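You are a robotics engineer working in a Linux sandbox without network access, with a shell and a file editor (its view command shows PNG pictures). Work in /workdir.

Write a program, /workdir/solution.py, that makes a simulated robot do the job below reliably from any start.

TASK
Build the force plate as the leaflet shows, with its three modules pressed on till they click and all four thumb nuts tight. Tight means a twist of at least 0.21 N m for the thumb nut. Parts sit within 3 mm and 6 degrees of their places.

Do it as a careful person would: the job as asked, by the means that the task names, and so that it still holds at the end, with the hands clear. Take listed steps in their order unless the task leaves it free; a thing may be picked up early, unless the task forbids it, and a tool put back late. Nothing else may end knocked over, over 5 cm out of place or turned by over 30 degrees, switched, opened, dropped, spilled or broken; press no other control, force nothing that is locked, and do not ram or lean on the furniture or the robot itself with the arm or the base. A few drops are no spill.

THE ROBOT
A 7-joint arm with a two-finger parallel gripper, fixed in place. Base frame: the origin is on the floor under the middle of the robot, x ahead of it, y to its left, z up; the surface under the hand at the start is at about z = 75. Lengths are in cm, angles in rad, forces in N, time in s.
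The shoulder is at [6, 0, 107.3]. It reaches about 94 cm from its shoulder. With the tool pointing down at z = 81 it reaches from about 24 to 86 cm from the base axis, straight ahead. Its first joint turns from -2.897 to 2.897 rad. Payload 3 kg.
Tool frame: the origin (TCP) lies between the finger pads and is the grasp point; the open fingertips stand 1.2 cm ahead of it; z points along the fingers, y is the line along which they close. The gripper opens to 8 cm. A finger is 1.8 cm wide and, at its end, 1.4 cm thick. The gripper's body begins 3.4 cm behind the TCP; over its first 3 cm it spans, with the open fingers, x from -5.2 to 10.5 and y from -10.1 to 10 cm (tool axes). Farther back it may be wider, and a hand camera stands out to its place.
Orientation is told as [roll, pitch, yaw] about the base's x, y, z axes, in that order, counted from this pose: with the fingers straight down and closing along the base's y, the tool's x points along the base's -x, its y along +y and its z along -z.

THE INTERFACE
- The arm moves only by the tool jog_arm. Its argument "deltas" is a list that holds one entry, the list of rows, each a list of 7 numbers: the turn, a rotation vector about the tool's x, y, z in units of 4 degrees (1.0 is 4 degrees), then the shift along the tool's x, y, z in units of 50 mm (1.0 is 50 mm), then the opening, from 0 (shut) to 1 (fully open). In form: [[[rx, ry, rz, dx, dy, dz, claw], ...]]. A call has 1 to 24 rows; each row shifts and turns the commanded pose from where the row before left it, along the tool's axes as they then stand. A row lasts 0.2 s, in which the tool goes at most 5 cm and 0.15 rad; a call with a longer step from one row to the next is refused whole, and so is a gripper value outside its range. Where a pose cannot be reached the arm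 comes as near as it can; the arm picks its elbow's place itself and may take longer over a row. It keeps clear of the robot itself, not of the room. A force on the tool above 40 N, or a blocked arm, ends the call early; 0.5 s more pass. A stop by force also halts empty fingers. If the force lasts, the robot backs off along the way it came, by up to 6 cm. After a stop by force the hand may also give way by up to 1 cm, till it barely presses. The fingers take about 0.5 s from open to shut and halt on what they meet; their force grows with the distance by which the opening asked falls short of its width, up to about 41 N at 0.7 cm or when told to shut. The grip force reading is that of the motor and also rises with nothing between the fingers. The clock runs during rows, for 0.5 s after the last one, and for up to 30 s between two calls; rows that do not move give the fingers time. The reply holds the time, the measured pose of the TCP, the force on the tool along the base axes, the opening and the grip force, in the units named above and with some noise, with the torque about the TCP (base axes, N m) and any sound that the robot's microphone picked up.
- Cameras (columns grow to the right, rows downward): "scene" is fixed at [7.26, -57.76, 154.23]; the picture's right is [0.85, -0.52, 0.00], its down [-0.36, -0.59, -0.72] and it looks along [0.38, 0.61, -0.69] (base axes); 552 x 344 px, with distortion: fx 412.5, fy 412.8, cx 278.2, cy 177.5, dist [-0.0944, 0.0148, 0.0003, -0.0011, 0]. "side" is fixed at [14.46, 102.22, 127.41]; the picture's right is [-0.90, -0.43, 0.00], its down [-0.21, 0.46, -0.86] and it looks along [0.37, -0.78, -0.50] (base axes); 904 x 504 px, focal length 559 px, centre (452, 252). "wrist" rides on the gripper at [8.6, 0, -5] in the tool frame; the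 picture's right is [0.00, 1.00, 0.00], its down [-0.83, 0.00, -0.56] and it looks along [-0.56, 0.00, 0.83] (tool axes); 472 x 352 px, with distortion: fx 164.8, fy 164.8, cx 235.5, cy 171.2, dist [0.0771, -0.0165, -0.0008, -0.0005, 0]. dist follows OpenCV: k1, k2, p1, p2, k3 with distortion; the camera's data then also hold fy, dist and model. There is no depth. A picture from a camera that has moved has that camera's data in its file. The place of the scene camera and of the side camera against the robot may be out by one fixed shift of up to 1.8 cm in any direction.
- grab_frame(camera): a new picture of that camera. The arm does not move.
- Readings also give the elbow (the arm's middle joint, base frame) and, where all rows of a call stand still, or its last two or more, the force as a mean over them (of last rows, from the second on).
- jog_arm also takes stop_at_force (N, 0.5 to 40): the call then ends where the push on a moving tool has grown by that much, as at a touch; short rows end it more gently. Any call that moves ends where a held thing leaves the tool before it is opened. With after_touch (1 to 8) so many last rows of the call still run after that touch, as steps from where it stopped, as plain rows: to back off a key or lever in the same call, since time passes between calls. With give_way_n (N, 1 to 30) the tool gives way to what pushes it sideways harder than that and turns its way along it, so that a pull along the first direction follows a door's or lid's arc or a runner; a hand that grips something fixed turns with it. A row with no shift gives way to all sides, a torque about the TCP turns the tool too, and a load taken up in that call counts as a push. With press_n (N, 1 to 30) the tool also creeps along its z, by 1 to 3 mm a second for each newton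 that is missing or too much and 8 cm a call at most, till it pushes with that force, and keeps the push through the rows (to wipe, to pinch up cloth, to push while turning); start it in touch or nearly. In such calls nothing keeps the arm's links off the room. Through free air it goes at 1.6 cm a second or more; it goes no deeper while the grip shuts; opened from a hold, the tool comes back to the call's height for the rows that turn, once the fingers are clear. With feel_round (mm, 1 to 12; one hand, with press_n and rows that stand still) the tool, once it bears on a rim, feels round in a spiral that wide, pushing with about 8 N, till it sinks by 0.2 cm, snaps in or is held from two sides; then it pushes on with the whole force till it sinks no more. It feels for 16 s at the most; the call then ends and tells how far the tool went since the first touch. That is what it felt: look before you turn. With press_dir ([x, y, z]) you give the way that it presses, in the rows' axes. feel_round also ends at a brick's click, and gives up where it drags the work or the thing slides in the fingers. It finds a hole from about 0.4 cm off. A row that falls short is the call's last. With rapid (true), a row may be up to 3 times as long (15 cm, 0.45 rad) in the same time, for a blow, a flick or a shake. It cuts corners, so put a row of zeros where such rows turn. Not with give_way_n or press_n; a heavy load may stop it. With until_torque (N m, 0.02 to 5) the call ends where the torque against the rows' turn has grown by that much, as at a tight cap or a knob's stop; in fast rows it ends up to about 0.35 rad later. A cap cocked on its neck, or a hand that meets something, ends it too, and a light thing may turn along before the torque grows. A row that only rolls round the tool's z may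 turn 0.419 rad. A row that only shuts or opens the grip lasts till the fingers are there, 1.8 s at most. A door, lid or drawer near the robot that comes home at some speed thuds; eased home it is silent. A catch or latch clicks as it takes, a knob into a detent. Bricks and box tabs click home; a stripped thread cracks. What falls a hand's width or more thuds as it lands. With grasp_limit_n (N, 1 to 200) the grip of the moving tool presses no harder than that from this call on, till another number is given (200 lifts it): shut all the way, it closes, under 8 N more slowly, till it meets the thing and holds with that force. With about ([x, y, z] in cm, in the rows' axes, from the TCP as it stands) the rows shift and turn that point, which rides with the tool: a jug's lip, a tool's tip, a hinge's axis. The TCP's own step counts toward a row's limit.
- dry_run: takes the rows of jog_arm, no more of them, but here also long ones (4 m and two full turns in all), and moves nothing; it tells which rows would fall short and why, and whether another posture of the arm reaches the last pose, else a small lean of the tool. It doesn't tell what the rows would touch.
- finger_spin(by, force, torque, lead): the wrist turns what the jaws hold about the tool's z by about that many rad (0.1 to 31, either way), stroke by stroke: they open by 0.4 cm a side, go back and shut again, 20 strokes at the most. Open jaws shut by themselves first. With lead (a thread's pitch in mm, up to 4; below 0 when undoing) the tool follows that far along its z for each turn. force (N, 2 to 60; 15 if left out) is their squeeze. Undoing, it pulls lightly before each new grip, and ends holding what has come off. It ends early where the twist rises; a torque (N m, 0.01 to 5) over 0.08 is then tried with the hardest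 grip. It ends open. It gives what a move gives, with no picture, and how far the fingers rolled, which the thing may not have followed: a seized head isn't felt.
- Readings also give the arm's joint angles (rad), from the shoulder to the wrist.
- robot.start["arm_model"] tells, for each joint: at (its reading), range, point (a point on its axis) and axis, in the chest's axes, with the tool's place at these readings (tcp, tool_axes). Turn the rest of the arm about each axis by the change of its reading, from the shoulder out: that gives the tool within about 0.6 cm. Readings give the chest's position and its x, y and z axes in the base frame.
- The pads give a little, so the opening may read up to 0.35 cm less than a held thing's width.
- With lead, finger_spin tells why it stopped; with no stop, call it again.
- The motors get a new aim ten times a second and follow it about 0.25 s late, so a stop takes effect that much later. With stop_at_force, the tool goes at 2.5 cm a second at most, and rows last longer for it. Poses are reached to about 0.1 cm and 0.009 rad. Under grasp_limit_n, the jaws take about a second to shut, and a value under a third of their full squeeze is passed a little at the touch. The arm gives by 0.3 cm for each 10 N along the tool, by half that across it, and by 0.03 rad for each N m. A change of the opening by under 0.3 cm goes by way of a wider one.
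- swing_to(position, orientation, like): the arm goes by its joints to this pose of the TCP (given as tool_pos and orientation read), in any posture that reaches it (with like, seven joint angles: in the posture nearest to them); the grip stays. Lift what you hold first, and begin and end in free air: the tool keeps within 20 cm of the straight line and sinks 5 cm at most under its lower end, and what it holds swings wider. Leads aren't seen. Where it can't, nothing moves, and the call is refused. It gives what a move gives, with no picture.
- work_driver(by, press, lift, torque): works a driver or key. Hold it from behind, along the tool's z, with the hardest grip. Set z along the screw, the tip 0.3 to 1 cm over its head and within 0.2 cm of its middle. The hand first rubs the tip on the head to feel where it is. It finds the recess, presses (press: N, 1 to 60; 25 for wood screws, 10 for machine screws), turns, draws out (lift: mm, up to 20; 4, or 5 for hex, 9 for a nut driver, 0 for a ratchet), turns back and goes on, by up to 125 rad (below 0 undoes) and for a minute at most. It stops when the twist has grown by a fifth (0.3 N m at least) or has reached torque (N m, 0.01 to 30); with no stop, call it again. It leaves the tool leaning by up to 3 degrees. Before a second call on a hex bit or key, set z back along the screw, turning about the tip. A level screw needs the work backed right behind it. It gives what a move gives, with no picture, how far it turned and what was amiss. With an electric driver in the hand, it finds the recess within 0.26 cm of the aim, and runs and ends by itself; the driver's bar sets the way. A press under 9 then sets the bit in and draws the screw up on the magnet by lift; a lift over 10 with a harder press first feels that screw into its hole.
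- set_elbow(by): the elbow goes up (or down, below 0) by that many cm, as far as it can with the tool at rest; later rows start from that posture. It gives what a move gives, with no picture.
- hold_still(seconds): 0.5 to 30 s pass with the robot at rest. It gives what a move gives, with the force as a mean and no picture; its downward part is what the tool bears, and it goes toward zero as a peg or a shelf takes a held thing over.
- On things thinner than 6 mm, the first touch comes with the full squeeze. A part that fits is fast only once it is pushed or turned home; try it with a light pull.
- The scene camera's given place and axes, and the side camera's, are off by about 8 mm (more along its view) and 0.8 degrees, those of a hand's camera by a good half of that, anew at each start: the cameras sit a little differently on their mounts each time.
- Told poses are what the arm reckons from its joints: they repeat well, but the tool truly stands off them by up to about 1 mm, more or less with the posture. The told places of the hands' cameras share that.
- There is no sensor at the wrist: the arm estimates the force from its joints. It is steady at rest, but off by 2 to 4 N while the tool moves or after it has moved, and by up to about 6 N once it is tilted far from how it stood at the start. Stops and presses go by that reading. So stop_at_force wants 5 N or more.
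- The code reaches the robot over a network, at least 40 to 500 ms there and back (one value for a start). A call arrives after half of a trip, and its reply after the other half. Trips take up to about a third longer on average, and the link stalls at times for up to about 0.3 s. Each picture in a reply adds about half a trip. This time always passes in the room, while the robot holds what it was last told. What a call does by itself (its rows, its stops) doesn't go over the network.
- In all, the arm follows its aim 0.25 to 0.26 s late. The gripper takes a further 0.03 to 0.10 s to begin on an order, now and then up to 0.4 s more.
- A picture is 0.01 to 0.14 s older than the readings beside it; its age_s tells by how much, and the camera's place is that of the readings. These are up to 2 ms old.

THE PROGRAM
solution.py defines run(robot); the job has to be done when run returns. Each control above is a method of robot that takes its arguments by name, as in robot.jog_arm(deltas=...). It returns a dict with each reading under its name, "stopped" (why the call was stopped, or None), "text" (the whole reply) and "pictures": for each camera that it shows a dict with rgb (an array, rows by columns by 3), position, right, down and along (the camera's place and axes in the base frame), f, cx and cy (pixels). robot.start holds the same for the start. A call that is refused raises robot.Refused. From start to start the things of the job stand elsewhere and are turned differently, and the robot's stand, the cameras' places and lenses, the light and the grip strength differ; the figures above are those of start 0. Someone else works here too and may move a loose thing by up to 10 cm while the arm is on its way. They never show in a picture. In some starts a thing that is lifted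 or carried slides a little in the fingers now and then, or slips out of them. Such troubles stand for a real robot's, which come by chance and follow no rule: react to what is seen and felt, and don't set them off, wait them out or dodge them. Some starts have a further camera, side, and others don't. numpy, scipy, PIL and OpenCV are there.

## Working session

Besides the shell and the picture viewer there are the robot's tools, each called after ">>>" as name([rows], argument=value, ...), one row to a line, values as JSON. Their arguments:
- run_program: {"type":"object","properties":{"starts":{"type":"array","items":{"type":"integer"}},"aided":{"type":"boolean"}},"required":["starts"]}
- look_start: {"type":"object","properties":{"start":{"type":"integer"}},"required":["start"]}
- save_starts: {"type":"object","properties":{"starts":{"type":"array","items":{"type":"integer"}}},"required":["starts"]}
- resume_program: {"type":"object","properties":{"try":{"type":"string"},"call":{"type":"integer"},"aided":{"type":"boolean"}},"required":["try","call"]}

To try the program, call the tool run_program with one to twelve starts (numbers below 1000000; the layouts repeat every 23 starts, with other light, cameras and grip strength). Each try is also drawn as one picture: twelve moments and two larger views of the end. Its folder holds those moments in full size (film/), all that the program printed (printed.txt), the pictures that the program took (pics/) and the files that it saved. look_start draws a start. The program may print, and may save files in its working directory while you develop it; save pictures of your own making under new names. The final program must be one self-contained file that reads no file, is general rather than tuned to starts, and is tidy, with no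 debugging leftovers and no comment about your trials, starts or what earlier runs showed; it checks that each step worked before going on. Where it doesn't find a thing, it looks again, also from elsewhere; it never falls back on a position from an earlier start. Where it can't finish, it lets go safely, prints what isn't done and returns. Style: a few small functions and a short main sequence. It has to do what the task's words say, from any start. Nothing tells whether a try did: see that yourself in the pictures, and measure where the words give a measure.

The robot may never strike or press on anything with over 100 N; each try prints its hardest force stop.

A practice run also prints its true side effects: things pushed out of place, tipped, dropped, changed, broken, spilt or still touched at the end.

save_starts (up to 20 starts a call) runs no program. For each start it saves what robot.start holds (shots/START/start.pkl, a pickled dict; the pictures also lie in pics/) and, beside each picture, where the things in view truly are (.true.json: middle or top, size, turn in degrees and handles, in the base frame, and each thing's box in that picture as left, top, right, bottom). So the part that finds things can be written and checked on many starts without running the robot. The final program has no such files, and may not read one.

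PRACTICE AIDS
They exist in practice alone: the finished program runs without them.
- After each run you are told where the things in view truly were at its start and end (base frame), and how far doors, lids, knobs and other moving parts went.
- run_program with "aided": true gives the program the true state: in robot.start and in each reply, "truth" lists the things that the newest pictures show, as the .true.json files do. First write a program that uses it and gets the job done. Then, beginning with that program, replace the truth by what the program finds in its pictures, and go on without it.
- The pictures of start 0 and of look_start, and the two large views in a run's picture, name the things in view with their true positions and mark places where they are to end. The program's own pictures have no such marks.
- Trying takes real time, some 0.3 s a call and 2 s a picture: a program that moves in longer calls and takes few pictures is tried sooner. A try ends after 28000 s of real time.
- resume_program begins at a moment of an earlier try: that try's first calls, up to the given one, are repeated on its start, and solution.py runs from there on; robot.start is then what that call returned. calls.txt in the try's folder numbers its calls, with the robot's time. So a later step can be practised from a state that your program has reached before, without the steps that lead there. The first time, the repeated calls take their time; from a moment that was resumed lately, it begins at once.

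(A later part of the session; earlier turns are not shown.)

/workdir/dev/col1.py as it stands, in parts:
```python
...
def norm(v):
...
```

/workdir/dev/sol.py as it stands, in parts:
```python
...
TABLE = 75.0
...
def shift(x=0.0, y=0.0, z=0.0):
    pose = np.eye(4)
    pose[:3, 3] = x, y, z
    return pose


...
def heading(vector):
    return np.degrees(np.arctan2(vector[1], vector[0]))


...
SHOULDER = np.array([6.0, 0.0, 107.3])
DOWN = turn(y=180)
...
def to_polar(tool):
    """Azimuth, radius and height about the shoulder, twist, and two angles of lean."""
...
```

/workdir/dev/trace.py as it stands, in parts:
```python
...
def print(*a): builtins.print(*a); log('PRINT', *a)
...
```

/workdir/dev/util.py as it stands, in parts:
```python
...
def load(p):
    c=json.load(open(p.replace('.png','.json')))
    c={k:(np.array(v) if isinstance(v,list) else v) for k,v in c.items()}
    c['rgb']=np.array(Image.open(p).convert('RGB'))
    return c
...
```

```bash
cd /workdir && cat src/p3.py
```

```text
# ---------------------------------------------------------------- the bench

GRID = np.dstack([*np.mgrid[-110:110, -110:110], np.full((220, 220), TABLE)])
LOOKALIKES = {NUT: SENSOR, SENSOR: NUT, RING: RADIO, RADIO: RING}


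def cell(points):
    return tuple(np.int32(np.round(np.asarray(points)[..., :2] + 110).clip(0, 219)).T)


class Bench:
    """What is known of the table and the things on it, and the ways to move and look about."""

    def __init__(self, robot):
        self.robot, self.arm = robot, Arm(robot)
        self.correction, self.table_tone = np.eye(4), None
        self.bare = np.zeros(GRID.shape[:2], np.uint8)
        self.top = np.zeros(GRID.shape[:2], np.uint8)
        self.leaflet = np.zeros((0, 3))
        self.base, self.base_lost = None, False
        self.built = []             # the steps that are done
        self.fallen = set()         # the kinds of which a part may lie any way
        self.views, self.hints = [], {}

    def picture(self):
        picture = self.robot.grab_frame(camera="wrist")["pictures"]["wrist"]
        view = View(picture, self.arm.gap, self.correction, self.table_tone)
        if self.base is not None:
            view.over_base = (abs(apply(inv(self.base), view.ground(..., TABLE + 1))) < BASE.size / 2 + 1.2).all(2)
        return view

    def place_of(self, step):
        return self.base @ HOSTS[step.host] @ step.seat

    def assembly(self):
        if self.base is None:
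            return []
        return [(BASE, self.base)] + [(step.kind, self.place_of(step)) for step in self.built]

    def floor(self, point):
        """The height of the table, the base or the deck under this point."""
        return max([TABLE] + [apply(pose, kind.shape[0].corners)[0, 2] for kind, pose in self.assembly()
                              if kind in HOSTS and (abs(apply(inv(pose), point)) < kind.size / 2)[:2].all()])

    def pose_cost(self, tool, opening, solids):
        cost = strain(tool)
        if cost >= BARRED:
            return cost
        boxes = hand_boxes(opening)
        room = min(distances(self.leaflet, tool, boxes).min(initial=9) / 2 - 0.15,
                   distances(solids[solids[:, 2] > tool[2, 3] - 6], tool, boxes).min(initial=9),
                   lows(tool, boxes)[6:].min() - TABLE)
        return BARRED if room < 0.05 else cost + 6 * max(1 - room, 0) ** 3

    def solids(self):
        return np.vstack([np.zeros((0, 3))] + [surface(kind.shape, pose) for kind, pose in self.assembly()])

    def travel(self, goal, onward=()):
        """Go to the goal by a way that clears what stands tall; False if there is none. A load is carried low."""
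        def bodies(tool):
            carried = [(tool @ load.held, load.kind.bounds)] if load else []
            return [(tool, hand_boxes(arm.gap if load else 8))] + carried

        def room(tool):
            return np.array([min(distances(points, *body).min(initial=9) for body in bodies(tool)) for points in tall])

        arm, load, solids = self.arm, self.arm.load, self.solids()
        tall = self.leaflet, solids[solids[:, 2] > SKYLINE]
        needed = (np.minimum(room(arm.tool), room(goal)) - 0.3).clip(None, (2.5, 1.0))
        farthest = max(to_polar(arm.tool)[1], to_polar(goal)[1])
        hang = max(tool[2, 3] - lows(*body).min()
                   for tool in route(arm.tool, goal, CRUISE, farthest) for body in bodies(tool))
        heights = [SKYLINE + 0.6 + hang, SKYLINE + 4 + hang] if load else [max(CRUISE, SKYLINE + 4 + hang)]
        for height, widest in product(heights, [farthest] + [radius for radius in (64, 54, 44) if radius < farthest]):
            poses = route(arm.tool, goal, height, widest)
            if all((room(pose) > needed).all() for pose in poses) and arm.can_follow(poses + list(onward)):
                if arm.follow(poses, speed=11 if load else 24):
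                    raise Setback("the arm was stopped on its way")
                return True
        return False

    def note_bare(self, view):
        """Enter in the map where this view shows the table to be bare."""
        points = GRID.reshape(-1, 3)
        pixels = np.float32(view.pixels(points)).reshape(*self.bare.shape, 2)
        bare, seen = (cv2.remap(cv2.medianBlur(np.uint8(mask), 3), pixels, None, cv2.INTER_NEAREST)
                      for mask in (view.shows("table"), view.open))
        rays = GRID - view.camera[:3, 3]
        seen = (seen > 0) & (norm(rays, axis=2) < -2.2 * rays[..., 2])
        self.bare[seen] = bare[seen]
        _, patches, sizes, _ = cv2.connectedComponentsWithStats(
            cv2.morphologyEx(self.bare, cv2.MORPH_OPEN, np.ones((3, 3))))
        if len(sizes) > 1:
            cells = np.argwhere(patches == 1 + sizes[1:, cv2.CC_STAT_AREA].argmax())
            cv2.fillConvexPoly(self.top, cv2.convexHull(np.int32(cells[:, ::-1])), 1)

    def look_at(self, point, twist=None, height=22.0, oblique=False):
        """A view of the point from above or from one side, with about this twist; None if out of reach."""
        twist, solids, options = self.arm.twist if twist is None else twist, self.solids(), []
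        stances = product((0, 15), (12,)) if oblique else product((30, 15), (1, 7, 14))
        for (lean, back), yaw in product(stances, range(0, 360, 20)):
            tool = turn(z=yaw) @ shift(-back) @ DOWN @ turn(y=lean) @ shift(*-CAMERA[:3, 3])
            tool = shift(point[0], point[1], TABLE + height) @ tool
            detour = abs(to_polar(tool)[3] - twist) * (0.06 if oblique else 0.012)
            options.append((self.pose_cost(tool, 8, solids) + 0.3 * back - 0.03 * lean + detour, tool))
        self.arm.opening = 8.0
        for cost, tool in sorted(options, key=FIRST)[:12]:
            if cost < 20 and self.travel(tool):
                view = self.picture()
                self.note_bare(view)
                return view
        return None

    def sweep(self, radius):
        """Views from high over the near edge of the table, from its one end to the other."""
        start, views = to_polar(self.arm.tool)[0], []
        for azimuths in (np.arange(start, 140, 22), np.arange(start - 22, -140, -22)):
            for azimuth in azimuths:
                if not self.travel(from_polar(azimuth, radius, TABLE + 27)):
                    break
                views.append(self.picture())
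                self.note_bare(views[-1])
                self.table_tone = views[0].table_tone
                ahead = [from_polar(azimuth, reach, TABLE)[:3, 3] for reach in range(30, 90)]
                if self.top[cell(ahead)].sum() < 10:
                    break
        return views

    def survey(self):
        """Find the base and the leaflet, and learn how the camera sits."""
        for radius in (42, 50):
            views = self.sweep(radius)
            score, base = max((found for view in views for found in spot(view, BASE)),
                              key=FIRST, default=(0, None))
            if score > 0.6:
                break
        else:
            raise Setback("the base was not found")
        self.base = base
        self.place_leaflet(views)
        close = []
        for twist, side, lean in ((-80, 4, 0), (0, -4, 15), (90, 4, 0), (175, -4, 15)):
            yaw = to_polar(base)[0] + twist
            tool = shift(*base[:2, 3], CRUISE + 1) @ turn(z=yaw) @ shift(lean / 5 - 3, side) @ DOWN @ turn(y=lean)
            if self.pose_cost(tool, 8, self.solids()) < 5 and self.travel(tool):
                close.append(self.picture())
        showing = [view for view in close + views if overlap(view, BASE, base) > 0.6]
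        self.correction, self.base = calibrate(showing, right_way_round(showing, base))
        for view in views + close:
            view.correct(self.correction)
        self.place_leaflet(views)

    def place_leaflet(self, views):
        score, pose = find_leaflet(views, self.base[:3, 3])
        if score > 5000:
            sheet = apply(pose, list(product(np.linspace(0, 32, 17), np.linspace(-21, 21, 22), [0])))
            sides = sheet.reshape(17, 22, 3)[:, [0, -1]].reshape(-1, 3)
            stand = [sides - share * (sides - TABLE) * (0, 0, 1) for share in np.linspace(0, 1, 8)]
            self.leaflet = np.vstack([sheet] + stand)

    def scan(self, offset):
        """Look the whole table over from above."""
        self.views, self.hints = [], {}
        for radius, way in ((38, 1), (58, -1), (78, 1)):
            pitch = np.degrees(22 / radius)
            for azimuth in np.arange(offset * pitch - 140, 140, pitch)[::way]:
                point = from_polar(azimuth, radius, TABLE)[:3, 3]
                if self.top[cell(point)] and not self.under_leaflet(point):
                    self.views.append(self.look_at(point, height=25))
        self.views = [view for view in self.views if view]

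    def under_leaflet(self, point):
        return norm((self.leaflet - point)[:, :2], axis=1).min(initial=9) < 1.1

    def is_loose(self, kind, pose):
        """Whether a part seen at this pose can be one that is still to be built in."""
        middle = apply(pose, kind.middle)
        taken = [apply(place, other.middle) for other, place in self.assembly()
                 if other in (kind, LOOKALIKES.get(kind))]
        if kind is PEG:
            taken += list(surface(BASE.shape[1:4], self.base))
        near = any(norm((point - middle) * (1, 1, 0.5)) < 1.5 for point in taken)
        return self.top[cell(middle)] and not self.under_leaflet(middle) and not near

    def places_to_look(self, kind):
        """Where the last scan showed something like this kind, likeliest first."""
        if kind not in self.hints:
            found = [item for view in self.views for item in self.identify(view, kind, 32)]
            self.hints[kind] = []
            for score, pose in sorted(found, key=FIRST, reverse=True):
                point = apply(pose, kind.middle)
                if score > 0.15 and all(norm(point - other) > 3 for other in self.hints[kind]):
                    self.hints[kind].append(point)
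            del self.hints[kind][7:]
        return self.hints[kind]

    def identify(self, view, kind, radius):
        """(score, pose) of the loose parts of this kind within a radius of the camera, best first."""
        found = [item for item in recognise(view, kind, radius, self.floor, kind in self.fallen)
                 if self.is_loose(kind, item[1])]
        if found and (other := LOOKALIKES.get(kind)):
            for rival, place in recognise(view, other, radius, self.floor, False):
                point = apply(place, other.middle)
                found = [(score / 2 if score < rival and norm(apply(pose, kind.middle) - point) < 2.5 else score, pose)
                         for score, pose in found]
        return sorted(found, key=FIRST, reverse=True)

    def examine(self, kind, point):
        """Look for a part round this point: (view from straight above it, pose), or None."""
        def promise(score, pose):
            middle = apply(pose, kind.middle)
            return score - 0.01 * norm((middle - point)[:2]) + 0.4 * (self.floor(middle) > TABLE)

        twist = None
        for _ in range(3):
            view = self.look_at(point, twist)
            found = [item for item in self.identify(view, kind, 18) if item[0] > 0.2] if view else []
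            if not found:
                return None
            score, pose = max(found, key=lambda item: promise(*item))
            aim, point = point, apply(pose, kind.middle)
            if norm((point - aim)[:2]) > 3:
                continue
            if kind in self.fallen:
                views = [self.look_at(point, side, 17, oblique=True) for side in np.linspace(*TWISTS, 4)]
                score, pose = study([view, *filter(None, views)], kind, pose, self.floor(point))
                return (view, pose) if score > 0.2 else None
            if score > 0.45:
                return view, pose
            twist = self.arm.other_twist
        return None

    def find(self, kind):
        """Try the likely places, then look the table over anew, at last for a part that lies any way."""
        for offset in (None, 0.0, 0.5, 0.25):
            if offset:
                self.fallen.add(kind)
            if offset is not None:
                self.scan(offset)
            hints = self.places_to_look(kind)
            while hints:
                if found := self.examine(kind, hints.pop(0)):
                    return found
        raise Missing(f"no {kind.name} was found")

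    def clutter(self, view, kind, pose):
        """Points on the tops of whatever stands round a part, with heights guessed from the colours."""
        height = np.zeros(view.open.shape, np.float32)
        for colour, tall in HEIGHTS.items():
            height[view.shows(colour)] = tall
        height = cv2.medianBlur(height * ~grown(view.cover(kind.shape, pose), 3), 5)
        points = view.ground(height > 0, TABLE + height[height > 0])
        middle = apply(pose, kind.middle)
        near = (norm(points - middle, axis=1) < 18) & (points[:, 2] > self.floor(middle) + 0.4)
        points = points[near & (self.top[cell(points)] > 0)]
        return points[np.unique(np.round(points / 0.5), axis=0, return_index=True)[1]]

    def locate(self, view, host, in_front=()):
        """The pose of the base or the deck in a close view. The base is loose and may have crept."""
        others = [item for item in self.assembly()[1:] if item[0] is not host] + list(in_front)
        support, pose = refit([view], host, self.base @ HOSTS[host], (1, 1, 0.05, 0.1, 0.1, 4), others)
        if support < 0.45:
            self.base_lost = True
            raise Setback(f"the {host.name} is not where it was")
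        base = pose @ inv(HOSTS[host])
        self.base = shift(*base[:2, 3], TABLE) @ turn(z=heading(base[:, 0]))
        return pose

    def find_base(self):
        """Look at the whole base, which may have been moved."""
        def cover(base):
            return sum(overlap(view, kind, base @ HOSTS[kind]) for kind, _ in self.assembly() if kind in HOSTS)

        self.base_lost = False
        if view := self.look_at(self.base[:3, 3], self.arm.other_twist, height=24):
            self.base = climb(cover, self.base, BASE)[1]
            self.locate(view, BASE)

    def free_spot(self):
        """The middle of the widest bare patch of table within easy reach, and the clutter round it."""
        room = cv2.distanceTransform(self.bare & self.top, cv2.DIST_L2, 3)
        room -= 0.5 * (abs(norm((GRID - SHOULDER)[..., :2], axis=2) - 58) - 10).clip(0)
        point = GRID.reshape(-1, 3)[room.argmax()]
        taken = cv2.morphologyEx(self.top & ~self.bare, cv2.MORPH_OPEN, np.ones((2, 2)))
        return point, GRID[(taken > 0) & (norm(GRID - point, axis=2) < 18)] + (0, 0, 3)


# ---------------------------------------------------------------- building

def landings(bench, grasp, goal, solids):
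    """(cost, pose) for each way in which the hand can bring the held part to its goal, best first."""
    if norm(swing(grasp.held[:3, 2], (0, 0, -1))) > grasp.kind.aslant:
        return []
    options = []
    for spin in grasp.kind.spins:
        tool = goal @ spin @ inv(grasp.held)
        unwound = 0.02 * abs(to_polar(tool)[3] - TWISTS[1]) if grasp.kind.thread else 0
        options.append((bench.pose_cost(tool, grasp.width + 0.8, solids) + unwound, goal @ spin))
    return sorted((item for item in options if item[0] < BARRED), key=FIRST)


def resting_poses(bench, grasp, free_spot, solids):
    """(cost, pose) for setting the held part down to take it anew: nearer upright, else head to the robot."""
    kind, (point, clutter), options = grasp.kind, free_spot, []
    for lean in LEANS:
        hand = DOWN @ turn(y=lean)
        part = hand @ grasp.held
        topple = norm(kind.settling(part))
        if topple > (2 if kind.slender and abs(part[2, 2]) > 0.5 else 12):
            continue
        lowest = min(kind.lowest(part), tip_height(hand, grasp.width) - 0.25)
        centred = shift(*-apply(part, kind.middle)[:2], -lowest) @ hand
        for yaw in range(0, 360, 30):
            tool = shift(*point) @ turn(z=yaw) @ centred
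            pose = tool @ grasp.held
            if abs(pose[2, 2]) > 0.5 or pose[:2, 2] @ unit((SHOULDER - point)[:2]) > 0.5:
                cost = bench.pose_cost(tool, grasp.opening, solids) + 0.3 * crowding(clutter, tool, grasp.opening)
                options.append((cost + DETOUR + 0.3 * topple + (0 if kind.slender else 25 * (1 - pose[2, 2])), pose))
    return sorted((item for item in options if item[0] < BARRED), key=FIRST)


def plan(bench, kind, view, pose, goal):
    """(grasp, whether it leads straight to the goal) to try, best first."""
    clutter, solids, free_spot = bench.clutter(view, kind, pose), bench.solids(), bench.free_spot()
    options, best, known = [], BARRED, {}
    for grasp in grasps(kind, pose, bench.floor(apply(pose, kind.middle))):
        if grasp.cost > best + 3:
            break
        grasp.cost += bench.pose_cost(grasp.tool, grasp.opening, solids)
        if grasp.cost >= min(best + 3, BARRED):
            continue
        grasp.cost += crowding(clutter, grasp.tool, grasp.opening)
        if grasp.cost > best + 3:
            continue
        key = grasp.width, *np.round(grasp.held[:3, 2:] * (50, 4)).ravel()
        if key not in known:
            seats = landings(bench, grasp, goal, solids)
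            detour = kind is not DECK and DETOUR < min([best - grasp.cost + 3, *map(FIRST, seats)])
            known[key] = (True, seats), (False, resting_poses(bench, grasp, free_spot, solids) if detour else [])
        for direct, targets in known[key]:
            if targets:
                options.append((grasp.cost + targets[0][0], grasp, direct))
                best = min(best, options[-1][0])
    return [option[1:] for option in sorted(options, key=FIRST)]
```

```bash
cd /workdir && cat src/p4.py
```

```text
def approach(bench, kind, view, pose, goal):
    """Bring the open hand over a part and look again: (grasp, whether it leads straight to the goal)."""
    for _ in range(2):
        for grasp, direct in plan(bench, kind, view, pose, goal)[:30]:
            bench.arm.opening = grasp.opening
            if bench.travel(shift(z=4.5) @ grasp.tool, [grasp.tool]):
                break
        else:
            raise Setback("it is out of reach")
        close = bench.picture()
        former, pose = pose, (refit if kind is DECK else fit)([view, close], kind, pose, kind.play)[1]
        if overlap(close, kind, pose) < 0.5 and fit([close], kind, pose, [0.03] * 6, reaches=(2,))[0] < 0.45:
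            raise Moved("it is no longer where it was")
        if norm(swing(former[:3, 2], pose[:3, 2])) < 4:
            break
    grasp.tool[:3, 3] = apply(pose @ inv(former), grasp.tool[:3, 3])
    return grasp, direct


def take(arm, grasp):
    short = arm.lower(grasp.tool, 10)
    if short > 0.5:
        raise Setback("something is in the way of the fingers")
    arm.set_opening(0)
    if not -0.4 < arm.gap - grasp.width < 0.8:
        arm.release()
        raise Setback("the fingers did not get a good hold")
    grasp.held = shift(*-short * arm.tool[2, :3]) @ grasp.held
    arm.load = grasp
    arm.rise(5, speed=6)


def in_hand(view, grasp):
    """The pose of the held part in the tool's frame. It may have slid or turned between the pads."""
    def fitted(held, play, reaches):
        return fit([view], kind, view.tool @ held, play, view.tool, reaches=reaches)

    kind = grasp.kind
    support, pose = fitted(grasp.held, (1, 1, 1, 5, 5, 3) if kind is DECK else (0.2, 0.03, 0.005, 0.5, 2, 0.5),
                           (8, 5, 3, 2) if kind is DECK else (4, 3, 2))
    slides = [shift(x, 0, z) @ turn(y=pitch) @ grasp.held
              for x, z, pitch in product((-0.4, 0, 0.4), (-0.3, 0.1, 0.5), (-10, 0, 10))]
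    best, slid = max((fitted(held, (0.5, 0.03, 0.5, 0.5, 15, 0.5), (5, 3, 2)) for held in slides), key=FIRST)
    if max(best, support) < 0.3:
        raise Setback("it does not sit well in the fingers")
    return inv(view.tool) @ (slid if best > support + 0.1 else pose)


def carry(bench, targets, height):
    """Bring the held part to this height above the first of the targets in reach, and tell which that is."""
    for _, target in targets:
        goal = target @ inv(bench.arm.load.held)
        if bench.travel(shift(z=height) @ goal, [goal]):
            return target
    raise Setback("its place is out of reach")


def set_down(bench):
    """Set the held part down on a free spot, so that it can be taken in a better way."""
    arm, grasp = bench.arm, bench.arm.load
    target = carry(bench, resting_poses(bench, grasp, bench.free_spot(), bench.solids()), 3)
    arm.lower(target @ inv(grasp.held), 7, speed=1.5)
    arm.release()


def put_back(bench):
    """Set down what is held, where it came from, and bring the hand up."""
    arm = bench.arm
    if grasp := arm.load:
        bench.travel(shift(z=4.5) @ grasp.tool)
        arm.lower(shift(z=grasp.tool[2, 3] - arm.aim[2, 3]) @ arm.aim, 8)
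    arm.release()
    arm.rise(max(CRUISE - arm.aim[2, 3], 0))


def line_up(bench, host, seat):
    """Hold the part just above its seat, going by pictures of both; the tool's pose when it is home."""
    arm, grasp = bench.arm, bench.arm.load
    for height in (0.7, 0.35):
        view = bench.picture()
        grasp.held = in_hand(view, grasp)
        hidden = grasp.kind is DECK
        place = bench.base if hidden else bench.locate(view, host, [(grasp.kind, view.tool @ grasp.held)])
        goal = place @ seat @ inv(grasp.held)
        arm.follow([shift(z=grasp.kind.entry + height) @ goal], speed=5)
    return goal


def work_in(arm, kind, goal):
    """Lower the held part, feeling for its seat where it catches; how far it stays short of the goal."""
    short = arm.lower(goal, 7, speed=1.5)
    if short > 0.15:
        short = arm.press(9) - goal[2, 3]
    if short > (0.15 if kind.thread else 0.4 if kind.clicks else 0.25):
        short = arm.press(10, feel_round=4) - goal[2, 3]
    if kind is DECK and short < 1:
        rocking = np.sin(np.outer(np.linspace(0, 2 * np.pi, 25), (2, 3, 0, 0, 0, 4))) * (0.15, 0.15, 0, 0, 0, 0.8)
        short = arm.press(8, np.diff(rocking, axis=0)) - goal[2, 3]
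    if kind.clicks and short < kind.entry - 0.25:
        short = arm.press(20) - goal[2, 3]
    return short


def start_thread(bench):
    """Give the held nut its first part of a turn, so that it stays on its stud."""
    arm, solids = bench.arm, bench.solids()
    nut = shift(*(arm.aim @ arm.load.held)[:3, 3])
    poses = [nut @ shift(z=THREAD_PITCH * angle / 360) @ turn(z=angle) @ inv(nut) @ arm.aim
             for angle in range(-8, -190, -8)]
    arm.follow([arm.aim, *takewhile(lambda tool: bench.pose_cost(tool, 3.8, solids) < BARRED, poses)])


def put_in(bench, step):
    """Set the held part on its seat and let go of it."""
    arm, kind = bench.arm, step.kind
    targets = landings(bench, arm.load, bench.place_of(step) @ shift(z=kind.thread), bench.solids())
    seat = inv(bench.base @ HOSTS[step.host]) @ carry(bench, targets, kind.entry + 2.5)
    arm.sounds = ""
    for _ in range(3):
        short = work_in(arm, kind, line_up(bench, step.host, seat))
        if short < 0.25:
            if kind.thread:
                start_thread(bench)
            return arm.release()
        arm.rise(max(kind.entry + 1.5 - short, 1))
    raise Setback("it would not go in")


def standing_proud(bench, step, nearby=False):
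    """How far above its seat the part is seen to sit, at its highest corner; infinite if it is not there."""
    kind, slack = step.kind, 0.03 if step.kind.round else 0.3
    for stay in (nearby and kind is not DECK, False):
        pose = bench.place_of(step)
        if view := bench.picture() if stay else bench.look_at(pose[:3, 3], bench.arm.other_twist, 19, oblique=True):
            pose = bench.locate(view, step.host, [(kind, pose)]) @ step.seat
            support, found = max((fit([view], kind, pose @ shift(z=z), (slack, slack, 0.5, 0.7, 0.7, 3),
                                      others=bench.assembly(), reaches=(4, 3, 2)) for z in (0, 0.4, 0.8)), key=FIRST)
            errors = apply(inv(pose) @ found, kind.corners) - kind.corners
            if support > 0.45 and norm(errors.mean(0)[:2]) < 0.3:
                return errors[:, 2].max() if kind is DECK else errors[:, 2].mean()
    return np.inf


def click(bench, step):
    """Press a module home with the shut fingers."""
    arm, solids = bench.arm, bench.solids()
    top = bench.place_of(step) @ shift(z=step.kind.size[2] + 1.2)
    tools = [top @ turn(z=yaw) @ DOWN for yaw in range(0, 360, 15)]
    tool = min(tools, key=lambda pose: bench.pose_cost(pose, 0, solids))
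    arm.opening = 0
    if bench.travel(shift(z=2) @ tool, [tool]):
        arm.lower(tool, 7)
        arm.press(28)
        arm.rise(5)
    arm.set_opening(8)


def tighten(bench, step):
    """Screw a nut down, stroke by stroke, till it resists three times running."""
    def over(twist, height=1.9):
        return from_polar(azimuth, radius, z + height, twist)

    arm, solids = bench.arm, bench.solids()
    azimuth, radius, z = to_polar(bench.place_of(step))[:3]
    twists = np.arange(TWISTS[0], TWISTS[1] + 1, 15)
    free = twists[[bench.pose_cost(over(twist), 3.8, solids) < BARRED for twist in twists]]
    stroke = max(np.split(free, np.flatnonzero(np.diff(free) > 15) + 1), key=len)
    arm.opening = 3.8
    if len(stroke) < 3 or not bench.travel(over(stroke[-1], 5)) or arm.lower(over(stroke[-1]), 10) > 0.4:
        raise Setback("the hand cannot get round it")
    turns_left, stops = step.kind.thread / THREAD_PITCH, 0
    while turns_left > -1.5 and stops < 3:
        if arm.twist < stroke[0] + 90:
            arm.twist_to(stroke[-1])
        start = arm.twist
        arm.follow([over(start)], speed=6)
        arm.set_opening(0)
        if abs(arm.gap - step.kind.grips[0][3]) > 0.3:
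            arm.release()
            raise Setback("it has left its stud")
        stopped = arm.twist_to(stroke[0], THREAD_PITCH, 16, until_torque=TIGHT + 0.05)
        turns_left -= max(start - arm.twist, 20) / 360
        stops = stops * (start - arm.twist < 75) + 1 if stopped and turns_left < 2 else 0
        arm.set_opening(3.8)
    arm.rise(4)


def make_fast(bench, step):
    """Check that a part has been put in, and click or screw it home."""
    kind = step.kind
    height = standing_proud(bench, step, nearby=True)
    if height < np.inf and (kind.thread or kind.clicks and "snap" not in bench.arm.sounds):
        (tighten if kind.thread else click)(bench, step)
        height = standing_proud(bench, step, nearby=True)
    if height > (0.6 if kind.clicks and "snap" in bench.arm.sounds else 0.4 if kind is DECK else 0.25):
        raise Setback("it stands proud of its seat" if height < np.inf else "it is not seen in its place")


def is_on_seat(kind, pose, goal):
    x, y, z = (inv(goal) @ pose)[:3, 3]
    return pose[2, 2] > 0.99 and np.hypot(x, y) < 0.3 and z < kind.perch


def mount(bench, step):
    """Do one step of the leaflet, beginning anew whenever something goes wrong."""
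    arm, kind = bench.arm, step.kind
    for attempt in range(14):
        try:
            over_seat = attempt and norm((arm.tool - bench.place_of(step))[:2, 3]) < 3 and not arm.load
            if attempt:
                bench.places_to_look(kind).insert(0, arm.tool[:3, 3])
                if arm.load:
                    bench.hints[kind].insert(1, arm.load.tool[:3, 3])
                put_back(bench)
            if bench.base_lost or kind is DECK:
                bench.find_base()
            if over_seat and standing_proud(bench, step) < kind.perch:
                bench.hints[kind].pop(0)
                return make_fast(bench, step)
            view, pose = bench.find(kind)
            if not is_on_seat(kind, pose, bench.place_of(step)):
                grasp, direct = approach(bench, kind, view, pose, bench.place_of(step))
                take(arm, grasp)
                if not direct:
                    set_down(bench)
                    continue
                put_in(bench, step)
            return make_fast(bench, step)
        except Setback as trouble:
            print(f"{kind.name}: {trouble}; trying again")
            if not isinstance(trouble, Moved):
                bench.fallen.add(kind)
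    raise Setback(f"the {kind.name} could not be put in place")


def run(robot):
    bench = Bench(robot)
    try:
        bench.survey()
        for step in STEPS:
            mount(bench, step)
            bench.built.append(step)
        print("The force plate is built.")
    except (Setback, Missing, robot.Refused) as trouble:
        print(f"Stopped: {trouble}. Not done:", ", ".join(step.kind.name for step in STEPS[len(bench.built):]))
    with suppress(Setback):
        put_back(bench)
```

```bash
cd /workdir && cat dev/build.sh dev/skip.py dev/trace.py dev/lg.py dev/s.sh dev/c.sh dev/v.sh; ls dev; ls runs | tail -30
```

```text
cd /workdir; cat src/p1.py src/p2.py src/p3.py > solution.py; [ -f src/p4.py ] && cat src/p4.py >> solution.py; cp solution.py dev/sol.py
for p in "$@"; do cat dev/$p.py >> solution.py; done; python -c "import solution" && wc -l dev/sol.py; rm -rf __pycache__

_mount = mount; _fails = []
def mount(bench, step):
    try: _mount(bench, step)
    except Exception as e:
        print('FAILED', len(bench.built), step.kind.name, e if isinstance(e, (Setback, Missing)) else traceback.format_exc()[-500:])
        _fails.append(step)
        if step.kind is DECK or len(_fails) > 3: raise Setback('too many failures')
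        with suppress(Setback): put_back(bench)


import builtins, pickle, time, traceback
_out = open('out.txt', 'w', buffering=1); _pk = open('log.pkl', 'wb'); _N = [0, 0]; _T0 = time.time(); _tag = ['']
def log(*a): builtins.print(*a, file=_out)
def print(*a): builtins.print(*a); log('PRINT', *a)
def P(T): return '%s %s' % (T[:3, 3].round(2).tolist(), Rotation.from_matrix(T[:3, :3]).as_euler('xyz', degrees=True).round(1).tolist())
_STD = {'stopped','text','time_s','tool_pos','orientation','contact_force','torque','finger_gap','grip_force','joint angles','elbow',"joints allow a turn about the tool's z of",'chest position','chest axes','pictures','truth'}
class Spy:
    def __init__(s, r):
        s.r = r; s.start = r.start; s.Refused = r.Refused; s.truth = None
        if 'tool_pos' not in s.start: s.start = r.hold_still(seconds=.5)
        s.last = s.start
    def __getattr__(s, name):
        def call(**kw):
            t = time.time(); L = getattr(s.r, name)(**kw); d = kw.pop('deltas', [[]])[0]; _N[0] += 1; t = '(%.1fs)' % (time.time() - t); kw.pop('press_dir', 0)
            if name == 'grab_frame':
                p = dict(L['pictures']['wrist']); p['png'] = cv2.imencode('.png', p.pop('rgb'))[1]; s.truth = L.get('truth')
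                pickle.dump(('pic', s.last['finger_gap'], p, s.truth, _tag[0]), _pk); _pk.flush(); log(' #%d PIC' % _N[0], _N[1], t); _N[1] += 1
            elif name == 'dry_run':
                log(' #%d dry' % _N[0], str(L.get('would fall short', ''))[:150], t)
            else:
                s.last = L
                log(' #%d' % _N[0], len(d), kw or '', L['time_s'], L['tool_pos'], L['orientation'], 'F', L['contact_force'], 'T', L['torque'], 'g', L['finger_gap'], L['grip_force'], 'q', np.round(L['joint angles'], 1).tolist()[2:],
                    (L['stopped'] or '').split('; the comm')[0].replace('the force on the tool changed by as much as was asked', 'FORCE'), {k: v for k, v in L.items() if k not in _STD and not k.startswith(('stop', 'mean'))} or '', t)
            return L
        return call
def keep(*a): pickle.dump(a, _pk); _pk.flush()
def wrap(owner, name, after=None, before=None):
    f = owner[name] if isinstance(owner, dict) else getattr(owner, name)
    def g(*a, **k):
        if before: before(*a, **k)
        r = f(*a, **k)
        if after: after(r, *a, **k)
        return r
    owner.__setitem__(name, g) if isinstance(owner, dict) else setattr(owner, name, g)
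G = globals()
wrap(Bench, 'survey', lambda r, b: (log('SURVEY', P(b.base), step_between(np.eye(4), b.correction).round(2), b.table_tone), keep('survey', b.correction, b.table_tone, b.base, b.leaflet)))
wrap(G, 'find_leaflet', lambda r, *a: log('LEAFLET', r[0], P(r[1])))
wrap(Bench, 'scan', lambda r, b, o: keep('scan', b.top, b.bare), lambda b, o: (log('SCAN', o), _tag.__setitem__(0, 'scan')))
wrap(Bench, 'examine', lambda r, b, k, p: log('FOUND', k.name, r and P(r[1])), lambda b, k, p: (log('EXAMINE', k.name, np.round(p, 1), 'real %.0f' % (time.time() - _T0)), _tag.__setitem__(0, k.name)))
wrap(Bench, 'identify', lambda r, b, v, k, rad: rad < 30 and log('  ident', [(round(float(s), 2), apply(T, k.middle).round(1).tolist()) for s, T in r[:3]]))
wrap(G, 'plan', lambda r, b, k, v, T, g: (keep('plan', _N[1] - 1, k.name, T, b.bare, b.top), [log('PLAN', k.name, len(r), 'cost %.1f' % q.cost, to_polar(q.tool).round(1).tolist(), 'open', round(q.opening, 1), '' if st else 'STAGE') for q, st in r[:1]] or log('PLAN NONE', k.name)))

def S(a, b): return step_between(a, b).round(2).tolist()
_fits = []
wrap(G, 'fit', lambda r, *a, **k: _fits.append(round(float(r[0]), 2)))
_clear = lambda *a, **k: _fits.clear()
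wrap(G, 'in_hand', lambda r, v, g: (log('HELD', g.kind.name, 'sup', _fits[0], max(_fits), 'move', (r - g.held)[:3, 3].round(2).tolist(), S(inv(r), inv(g.held))[3:]), keep('held', _N[1] - 1, g.kind.name, g.held, r)), _clear)
_b0 = [0]
wrap(Bench, 'locate', lambda r, b, v, h, *a: (log('HOST', h.name, _fits, S(_b0[0] @ HOSTS[h], r)), keep('host', _N[1] - 1, h.name, r, len(b.built))), lambda b, *a: (_clear(), _b0.__setitem__(0, b.base)))
wrap(G, 'standing_proud', lambda r, b, s, **k: (log('PROUD', s.kind.name, round(r, 2), _fits[2:]), keep('proud', _N[1] - 1, len(b.built), b.base)))
wrap(G, 'study', lambda r, V, k, g, f: (log('STUDY', k.name, len(V), 'score %.2f' % r[0], P(r[1]), 'low %.2f' % (k.lowest(r[1]) - f)), keep('study', _N[1] - len(V), len(V), k.name, g, f, r)))
wrap(G, 'work_in', lambda r, a, k, g: log('WORKED', k.name, '%.2f' % r, S(g, a.tool)))
wrap(Arm, 'lower', lambda r, *a, **k: log('  short %.2f' % r))
for _n in ('mount', 'approach', 'put_in', 'set_down', 'put_back', 'click', 'tighten', 'start_thread'):
    wrap(G, _n, None, lambda b, *a, _n=_n: (log(_n.upper(), len(b.built), getattr(a[0], 'kind', a[0]).name if a else '', 't', b.arm.reading['time_s'], 'real %.0f' % (time.time() - _T0), 'call', _N[0]),
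         _n == 'mount' and keep('state', _N[0], len(b.built), b.base, {k.name: list(v) for k, v in b.hints.items()})))
_run = run
def run(robot):
    try: _run(Spy(robot))
    except Exception: print(traceback.format_exc()[-900:])
    log('END real %.0f' % (time.time() - _T0))
import pickle,glob,sys,re,time
from sol import *
from vis0 import sheet
KINDS={k.name:k for k,_,_ in STEPS}
PAL={'table':(90,90,90),'steel':(0,255,255),'white':(255,255,255),'grey':(130,130,200),'blue':(0,0,255),'green':(0,200,0),'wood':(200,170,110),'brown':(110,40,20),'yellow':(255,255,0),'orange':(255,120,0),'black':(255,0,255)}
class Log:
    def __init__(s,run):
        s.run=run;s.rec=[];f=open(f'/workdir/runs/{run}/log.pkl','rb')
        while True:
            try:s.rec.append(pickle.load(f))
            except Exception:break
        s.pics=[r for r in s.rec if r[0]=='pic'];sv=s.of('survey');_,s.corr,s.tone,s.base,s.leaflet=sv[0] if sv else (0,np.eye(4),None,0,0)
    def of(s,k): return [r for r in s.rec if r[0]==k]
    def view(s,i):
        _,gap,p,tr,tag=s.pics[i];v=View(dict(p,rgb=cv2.imdecode(p['png'],1)),gap,s.corr,s.tone)
        if s.tone is not None: v.over_base=(abs(apply(inv(s.base),v.ground(...,TABLE+1)))<BASE.size/2+1.2).all(2)
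        return v
    def bench(s):
        b=Bench.__new__(Bench);b.base=s.base;b.built=[];b.leaflet=s.leaflet;b.fallen=set();b.bare,b.top=s.of('plan')[-1][4:6];return b
def runs(n): return sorted((p.split('/')[-1] for p in glob.glob(f'/workdir/runs/{n}_start*')),key=lambda r:int(r.split('start')[1]))
def crop(v,items,size=150,pad=10,text='',mask=None,others=(),dots=True):
    uv=np.vstack([v.pixels(apply(T,p.corners)) for k,T in items[:1] for p in k.shape]).clip(0,v.size);c=(uv.min(0)+uv.max(0))/2;h=np.ptp(uv,axis=0).max()/2+pad;sc=size/2/h
    M=np.array([[-sc,0,size/2+sc*c[0]],[0,-sc,size/2+sc*c[1]]]);src=255*(v.rgb/255)**.75 if mask is None else np.dstack([np.float32(mask)*255]*3)
    im=np.uint8(cv2.warpAffine(src,M,(size,size),flags=cv2.INTER_CUBIC).clip(0,255))
    for k,T in items if dots else ():
        e=find_edges(v,k.shape,T,others,2);ok=(abs(misses(v,T,e))<1)&(e[3]>0)
        for u,o in zip(v.pixels(apply(T,e[0]))@M[:,:2].T+M[:,2],ok): cv2.circle(im,tuple(int(a) for a in u.round()),0 if size<200 else 1,(0,255,0) if o else (255,0,255),-1)
    cv2.putText(im,text,(1,10),0,.38,(255,0,0));return im
# usage: s.sh run [from-pattern] [nlines] : event summary
grep -nE "^(MOUNT|PRINT|STUDY|PLAN|WORKED|PROUD|SCAN|SET_DOWN|FOUND|EXAMINE|CLICK|END)|ident|limit|left the|blocked" /workdir/runs/$1/out.txt | awk "/${2:-.}/{f=1} f" | head -${3:-400} | sed -E "s/, /,/g; s/ real [0-9]+//; s/ +/ /g; s/ T \[.*\] / /" | cut -c1-150
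# usage: c.sh run firstline lastline : compact log
sed -n "$2,$3p" /workdir/runs/$1/out.txt | grep -v " dry  (" | sed -E "s/'(stop_at_force|press_n|until_torque|feel_round)': /\1=/g; s/stop_at_force/stop/; s/ q \[[^]]*\]//; s/ T \[[^]]*\]//; s/, /,/g; s/\] \[[^]]*\] F/] F/; s/\([0-9.]+s\)//; s/the tool went since the first touch/went/; s/it sank and bears again,or is held from two sides/SANK/; s/stopped in row/@/; s/ #[0-9]+ PIC /P/; s/ [0-9]+\.[0-9] \[/ [/; s/'stops so far[^}]*//; s/ +/ /g" | cut -c1-170
# usage: v.sh run from-pattern to-pattern : compact call log
awk "/$2/{f=1} f&&/$3/&&n>0{exit} f{print;n++}" /workdir/runs/$1/out.txt | grep -v " dry  (" | sed -E "s/'(stop_at_force|press_n|until_torque|feel_round)': /\1=/g; s/stop_at_force/stop/; s/ q \[[^]]*\]//; s/, /,/g; s/\] \[[^]]*\] F/] F/; s/\([0-9.]+s\)//; s/the tool went since the first touch/went/" | grep -v " PIC "
build.sh
c.sh
cal.pkl
cal11.pkl
col1.py
col2.py
crop.py
ed.py
elbow.py
findonly.py
geo1.py
geo2.py
ik.py
leaf1.py
lg.py
lib0.py
lib1.py
mont.py
names.py
ortho.py
probe.py
s.sh
short.py
show.py
skip.py
sol.py
src016
src019
t1.py
t10.py
t11.py
t12.py
t13.py
t14.py
t15.py
t16.py
t17.py
t18.py
t19.py
t2.py
t20.py
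t21.py
t22.py
t23.py
t24.py
t25.py
t26.py
t27.py
t3.py
t4.py
t5.py
t6.py
t7.py
t8.py
t9.py
trace.py
util.py
v.sh
vis0.py
016_start28
016_start29
016_start30
016_start31
016_start32
016_start35
016_start37
016_start39
016_start40
016_start46
017_start13
017_start15
017_start41
018_start13
018_start15
018_start41
019_start10
019_start11
019_start14
019_start19
019_start20
019_start21
019_start22
019_start48
019_start49
019_start50
019_start69
019_start9
020_start0
020_start23
```

```bash
cd /workdir && bash dev/build.sh trace skip && ls shots | tr '\n' ' ' && cd dev && cat > t28.py <<'E'
from lg import *
import json
for s in range(23):
    try: st=pickle.load(open(f'/workdir/shots/{s}/start.pkl','rb'))
    except Exception as e: print(s,e); continue
    p=st['pictures']['scene'];pos=np.array(p['position']);al=np.array(p['along']);hit=pos+al*(TABLE-pos[2])/al[2]
    T=shift(*st['tool_pos'])@DOWN
    th={}
    for f in glob.glob(f'/workdir/shots/{s}/**/*.true.json',recursive=True):
        d=json.load(open(f))
        d=d if isinstance(d,list) else d.get('things',d)
        for t in d: th[t['name']]=t
    az=lambda q:heading(np.array(q[:2])-SHOULDER[:2])
    pts={n:(t.get('middle') or t.get('top')) for n,t in th.items()}
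    if s==0: print(list(pts))
    parts=[az(q) for n,q in pts.items() if q and any(k in n for k in('module','ring','nut','peg','sensor','deck','board','pine'))]
    b=[az(q) for n,q in pts.items() if q and 'base' in n]
    print(s,'start',to_polar(T)[:4].round(0),'scene az %.0f r %.0f'%(az(hit),norm(hit[:2]-SHOULDER[:2])),'base',np.round(b),'parts %.0f..%.0f'%(min(parts),max(parts)))
E
python t28.py
```

```text
1449 dev/sol.py
0 1 10 11 12 13 14 15 16 17 18 19 2 20 21 22 23 24 25 3 4 46 5 6 7 8 9 ['force plate base', 'load ring', 'deck plate', 'fence peg', 'vibration sensor', 'backing board', 'pine test piece', 'amplifier module', 'battery module']Traceback (most recent call last):
  File "/workdir/dev/t28.py", line 18, in <module>
    print(s,'start',to_polar(T)[:4].round(0),'scene az %.0f r %.0f'%(az(hit),norm(hit[:2]-SHOULDER[:2])),'base',np.round(b),'parts %.0f..%.0f'%(min(parts),max(parts)))
                                                                                                                                                ~~~^^^^^^^
ValueError: min() iterable argument is empty
```

```bash
cd /workdir && python -c "
import json,glob
f=glob.glob('shots/0/**/*.true.json',recursive=True);print(f);d=json.load(open(f[0]));print(str(d)[:700])"
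```

```text
['shots/0/pics/000_wrist.true.json', 'shots/0/pics/000_side.true.json', 'shots/0/pics/000_scene.true.json']
{'time_s': 0.0, 'things': [{'name': 'force plate base', 'centre': [55.0, 15.0, 77.6], 'size': [27.0, 19.0, 5.2], 'yaw': -90.0, 'tilt': 0, 'foot_top_z': [75.0, 80.2], 'box': [120, 127, 259, 204]}, {'name': 'load ring', 'centre': [38.4, 26.0, 76.1], 'size': [3.4, 3.4, 2.2], 'yaw': 18.0, 'tilt': 0, 'foot_top_z': [75.0, 77.2], 'box': [238, 77, 259, 101]}, {'name': 'load ring', 'centre': [80.0, -16.0, 76.1], 'size': [3.4, 3.4, 2.2], 'yaw': -154.0, 'tilt': 0, 'foot_top_z': [75.0, 77.2], 'box': [96, 231, 114, 244]}, {'name': 'load ring', 'centre': [52.9, -25.6, 76.1], 'size': [3.4, 3.4, 2.2], 'yaw': 19.0, 'tilt': 0, 'foot_top_z': [75.0, 77.2], 'box': [-17, 152, 15, 171]}, {'name': 'load ring', 'cen
```

```bash
cd /workdir/dev && sed -i "s/(t.get('middle') or t.get('top'))/t.get('centre')/" t28.py && python t28.py; bash c.sh 019_start19 1 30
```

```text
['force plate base', 'load ring', 'deck plate', 'fence peg', 'vibration sensor', 'backing board', 'pine test piece', 'amplifier module', 'battery module']
0 start [ 34.  43. 103. -34.] scene az 15 r 46 base [17.] parts -19..59
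1 start [ 57.  45. 102. -57.] scene az 42 r 48 base [52.] parts 11..85
2 start [ 14.  42. 102. -14.] scene az 39 r 44 base [52.] parts -10..90
3 start [ 68.  51. 109. -68.] scene az 37 r 55 base [46.] parts 0..85
4 start [ 53.  52. 101. -53.] scene az 54 r 52 base [62.] parts 10..98
5 start [ 53.  52. 107. -53.] scene az 43 r 66 base [48.] parts 4..85
6 start [-2. 43. 99.  2.] scene az 41 r 57 base [55.] parts 9..83
7 start [  9.  46. 110.  -9.] scene az 54 r 58 base [59.] parts 14..97
8 start [-30.  48. 108.  30.] scene az 25 r 51 base [27.] parts -48..63
9 start [ 20.  35. 107. -20.] scene az 46 r 49 base [27.] parts -23..61
10 start [ 31.  50. 106. -31.] scene az 8 r 49 base [30.] parts -30..63
11 start [ 64.  52. 106. -64.] scene az 48 r 46 base [60.] parts 5..93
12 start [ 29.  43. 107. -29.] scene az 21 r 58 base [29.] parts -23..60
13 start [ 24.  38. 103. -24.] scene az 29 r 52 base [45.] parts -1..87
14 start [ 91.  51. 106. -91.] scene az 48 r 51 base [58.] parts 15..91
15 start [ 21.  35. 109. -21.] scene az 51 r 52 base [44.] parts -6..94
16 start [ 26.  44. 103. -26.] scene az 18 r 49 base [41.] parts -34..64
17 start [ -2.  46. 106.   2.] scene az 40 r 45 base [40.] parts 1..82
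18 start [ 21.  37. 106. -21.] scene az 46 r 51 base [49.] parts -1..93
19 start [-25.  42. 105.  25.] scene az 39 r 57 base [44.] parts -6..88
20 start [ 51.  52. 101. -51.] scene az 48 r 54 base [54.] parts 2..82
21 start [ 29.  45. 107. -29.] scene az 62 r 50 base [62.] parts 12..86
22 start [ 88.  47.  99. -88.] scene az 52 r 59 base [55.] parts 5..94
 #2 4 [44.15,-17.43,101.95] F [-0.9,0.6,0.3] g 8.0 0.0 
P0 
 #5 4 [34.79,-30.55,101.99] F [-1.3,-0.4,0.2] g 8.0 0.1 
P1 
 #8 2 [40.34,-36.38,102.0] F [-1.6,-1.3,-0.7] g 8.0 0.0 
P2 
 #11 5 [24.09,-46.58,102.0] F [-2.0,0.6,0.1] g 8.0 0.2 
P3 
LEAFLET [94.92,3.99,75.0] [-0.0,-60.0,27.4]
 #14 17 [54.51,-46.79,93.96] F [-6.6,5.7,2.8] g 7.87 0.1 @ 14: the force on the tool passed its limit at 40 N (the readings are from after the stop) 
PRINT Stopped: the arm was stopped on its way. Not done: amplifier module,load ring,load ring,load ring,load ring,deck plate,thumb nut,thumb nut,thumb nut,thumb nut,vibra
PUT_BACK 0 t 10.9 real 12 call 14
 #15 1 [54.52,-46.74,93.98] F [-3.7,1.8,1.3] g 7.96 0.0 
 #16 3 [54.47,-47.0,98.92] F [-1.6,-0.2,0.9] g 8.0 0.0 
 #17 1 [54.48,-47.01,98.93] F [-1.2,-0.2,1.0] g 8.0 0.1 
END real 16
```

```bash
cd /workdir && grep -c "out of reach, appr" runs/01[689]_*/out.txt | grep -v ":0"; grep -h "out of reach, appr" runs/01[689]_*/out.txt | sed -E 's/ F .* q / q /' | cut -c1-260 | head -12; cat dev/elbow.py; grep -ho "{'[a-z ,]*':" runs/01[689]_*/out.txt | sort | uniq -c
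```

```text
runs/016_start28/out.txt:121
runs/019_start50/out.txt:52
runs/019_start9/out.txt:7
 #489 19  915.0 [56.03, 40.99, 80.46] [0.0, -0.002, -2.067] q [-1.4, 1.7, 1.5, 1.4, 2.1]  {'out of reach, approached as far as the arm can': 'row 17 (row 17: joint 7 at its end (1 is at the shoulder); short by 0.0 cm and 0.122 rad)'} (7.1s)
 #491 13 {'until_torque': 0.3} 917.3 [56.02, 40.95, 80.48] [-0.003, -0.002, -2.066] q [-1.4, 1.7, 1.5, 1.4, 2.1]  {'out of reach, approached as far as the arm can': 'row 1 (row 1: joint 7 at its end (1 is at the shoulder); short by 0.0 cm and 0.384 rad)'} (3.0
 #493 1  919.6 [56.11, 41.0, 80.48] [-0.003, -0.002, -2.066] q [-1.4, 1.7, 1.5, 1.4, 2.1]  {'out of reach, approached as far as the arm can': 'row 1 (row 1: joint 7 at its end (1 is at the shoulder); short by 0.0 cm and 0.384 rad)'} (0.6s)
 #494 3  920.7 [56.11, 41.0, 80.48] [-0.003, -0.002, -2.066] q [-1.4, 1.7, 1.5, 1.4, 2.1]  {'out of reach, approached as far as the arm can': 'row 1 (row 1: joint 7 at its end (1 is at the shoulder); short by 0.0 cm and 0.122 rad)'} (0.7s)
 #496 13 {'until_torque': 0.3} 923.0 [56.06, 41.02, 80.49] [-0.003, -0.002, -2.068] q [-1.4, 1.7, 1.5, 1.4, 2.1]  {'out of reach, approached as far as the arm can': 'row 1 (row 1: joint 7 at its end (1 is at the shoulder); short by 0.0 cm and 0.384 rad)'} (3.1
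 #498 1  925.3 [56.1, 40.93, 80.49] [-0.003, -0.002, -2.068] q [-1.4, 1.7, 1.5, 1.4, 2.1]  {'out of reach, approached as far as the arm can': 'row 1 (row 1: joint 7 at its end (1 is at the shoulder); short by 0.0 cm and 0.384 rad)'} (0.7s)
 #499 3  926.4 [56.1, 40.93, 80.49] [-0.003, -0.002, -2.068] q [-1.4, 1.7, 1.5, 1.4, 2.1]  {'out of reach, approached as far as the arm can': 'row 1 (row 1: joint 7 at its end (1 is at the shoulder); short by 0.0 cm and 0.122 rad)'} (0.7s)
 #501 13 {'until_torque': 0.3} 928.8 [56.03, 40.96, 80.47] [-0.002, -0.002, -2.068] q [-1.4, 1.7, 1.5, 1.4, 2.1]  {'out of reach, approached as far as the arm can': 'row 1 (row 1: joint 7 at its end (1 is at the shoulder); short by 0.0 cm and 0.384 rad)'} (3.0
 #503 1  931.2 [56.17, 40.94, 80.49] [-0.002, -0.002, -2.068] q [-1.4, 1.7, 1.5, 1.4, 2.1]  {'out of reach, approached as far as the arm can': 'row 1 (row 1: joint 7 at its end (1 is at the shoulder); short by 0.0 cm and 0.384 rad)'} (0.8s)
 #504 3  932.2 [56.17, 40.94, 80.48] [-0.002, -0.002, -2.068] q [-1.4, 1.7, 1.5, 1.4, 2.1]  {'out of reach, approached as far as the arm can': 'row 1 (row 1: joint 7 at its end (1 is at the shoulder); short by 0.0 cm and 0.122 rad)'} (0.8s)
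 #506 13 {'until_torque': 0.3} 934.6 [56.03, 41.0, 80.48] [-0.003, -0.002, -2.068] q [-1.4, 1.7, 1.5, 1.4, 2.1]  {'out of reach, approached as far as the arm can': 'row 1 (row 1: joint 7 at its end (1 is at the shoulder); short by 0.0 cm and 0.384 rad)'} (3.1s
 #508 1  936.9 [56.08, 40.92, 80.47] [-0.003, -0.002, -2.068] q [-1.4, 1.7, 1.5, 1.4, 2.1]  {'out of reach, approached as far as the arm can': 'row 1 (row 1: joint 7 at its end (1 is at the shoulder); short by 0.0 cm and 0.384 rad)'} (0.7s)

def run(robot):
    b = Bench(robot); a = b.arm
    def show(t):
        r = a.reading; az = to_polar(a.tool)[0]; e = apply(turn(z=-az), np.array(r['elbow']) - SHOULDER)
        print(t, r['time_s'], np.round(r['joint angles'], 2).tolist(), e.round(1).tolist(), step_between(a.aim, a.tool).round(1).tolist(), r['stopped'] or '')
    def elbow(by=20):
        try: a.reading = robot.set_elbow(by=by); show(' elbow')
        except robot.Refused as e: print('refused', e)
    k = int(round(a.tool[0, 3]))
    for r in (65, 48, 38):
        for tw in (170, -100):
            b.travel(from_polar(30, r, 96, tw)); b.travel(from_polar(60, r + 8, 92, tw, 0, 25)); b.travel(from_polar(10, r, 92, tw))
        show('r%d' % r)
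        if k == 42: elbow()
        else:
            a.reading = robot.swing_to(position=list(a.reading['tool_pos']), orientation=list(a.reading['orientation']), like=[.17, 0, 0, 2, 0, .8, a.reading['joint angles'][6]]); show(' swing')
        a.jog(np.zeros((2, 6))); show(' rest')
        if r == 65: print(a.reading['text'][:60])
    b.travel(from_polar(30, 60, 96, 45)); show('out'); elbow(); print(a.reading['text'][:200]); elbow()
      7 {'by':
      7 {'fingers rolled':
     21 {'heard':
      7 {'mean force':
    180 {'out of reach, approached as far as the arm can':
    203 {'the tool went since the first touch':
```

```bash
cd /workdir && python - <<'E'
import re,glob
for f in sorted(glob.glob('runs/019_*/out.txt')):
    q=0;out=[];mx=0
    for l in open(f):
        m=re.search(r' q \[([-\d.]+),',l)
        if m: q=float(m.group(1)); mx=max(mx,abs(q))
        if l.startswith('MOUNT'): out.append('%d/%d'%(q*10,mx*10)); mx=0
    print(f[9:-8],' '.join(out))
E
```

```text
start10 5/7 4/7 4/5 2/3 -3/5 -5/7 -7/8 -6/9 -5/10 -10/11 -9/11 -6/15 -6/17 -4/8 -5/8 -5/9 -2/9 1/1 0/3 -2/6
start11 4/7 3/7 3/4 3/3 2/2 5/5 4/6 4/8 -1/6 -7/10 -8/10 -3/8 -4/11 -6/9 -3/10 -3/10 -5/9 -4/4 -9/10 -5/12
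start14 3/8 0/5 0/2 -1/1 4/4 0/1 0/3 -2/7 -5/9 -4/8 -1/7 0/6 1/4 -1/2 1/2 1/1 -1/3 0/1 0/3 3/5
start19 
start20 2/11 1/4 2/3 2/3 1/1 1/1 2/5 1/6 1/5 -3/10 -6/10 -3/9 -10/10 -7/8 -4/9 -4/10 -4/10 -2/8 -3/4 -6/7
start21 4/11 3/6 3/3 2/2 2/2 0/2 1/3 3/7 3/5 3/6 -2/7 1/6 -1/5 3/5 4/4 1/3 0/5 1/2 0/1 -2/3
start22 4/6 4/7 5/5 4/5 7/7 4/5 6/7 7/10 5/8 2/7 0/6 3/4 -4/4 -1/7 2/4 1/3 1/1 5/5 5/6 3/3
start48 5/6 1/8 3/3 4/4 8/9 7/7 8/8 3/8 1/9 1/6 -9/12 -12/12 -5/11 -6/10 -5/8 -3/7 -5/7 -2/2 -2/3 2/7
start49 3/9 3/5 1/2 1/2 -1/1 -4/5 -3/4 -3/8 -3/8 -6/9 -6/9 -1/9 -8/8 -4/6 -2/6 -6/6 -4/9 0/2 -1/1 -4/6
start50 -1/11 -1/8 -1/2 -1/7 -2/2 -3/6 -2/5 -3/7 -5/9 -7/10 -7/10 -16/23 -20/20 -6/20 -4/8 -3/7 -3/6 -3/3 -2/4 -5/11
start69 2/8 0/5 0/2 -1/1 -3/7 0/5 -1/2 -2/8 -5/9 -9/11 -4/18 -1/7 -1/6 -2/6 -2/6 -3/3 -3/4 -1/1 0/1 -2/9
start9 5/6 4/6 3/3 1/2 1/1 0/1 -1/4 -2/7 -19/24 -18/24 -20/24 -19/20 -18/22 -19/21 -17/19 -18/19 -19/21 -4/15 -2/11 -10/14
```

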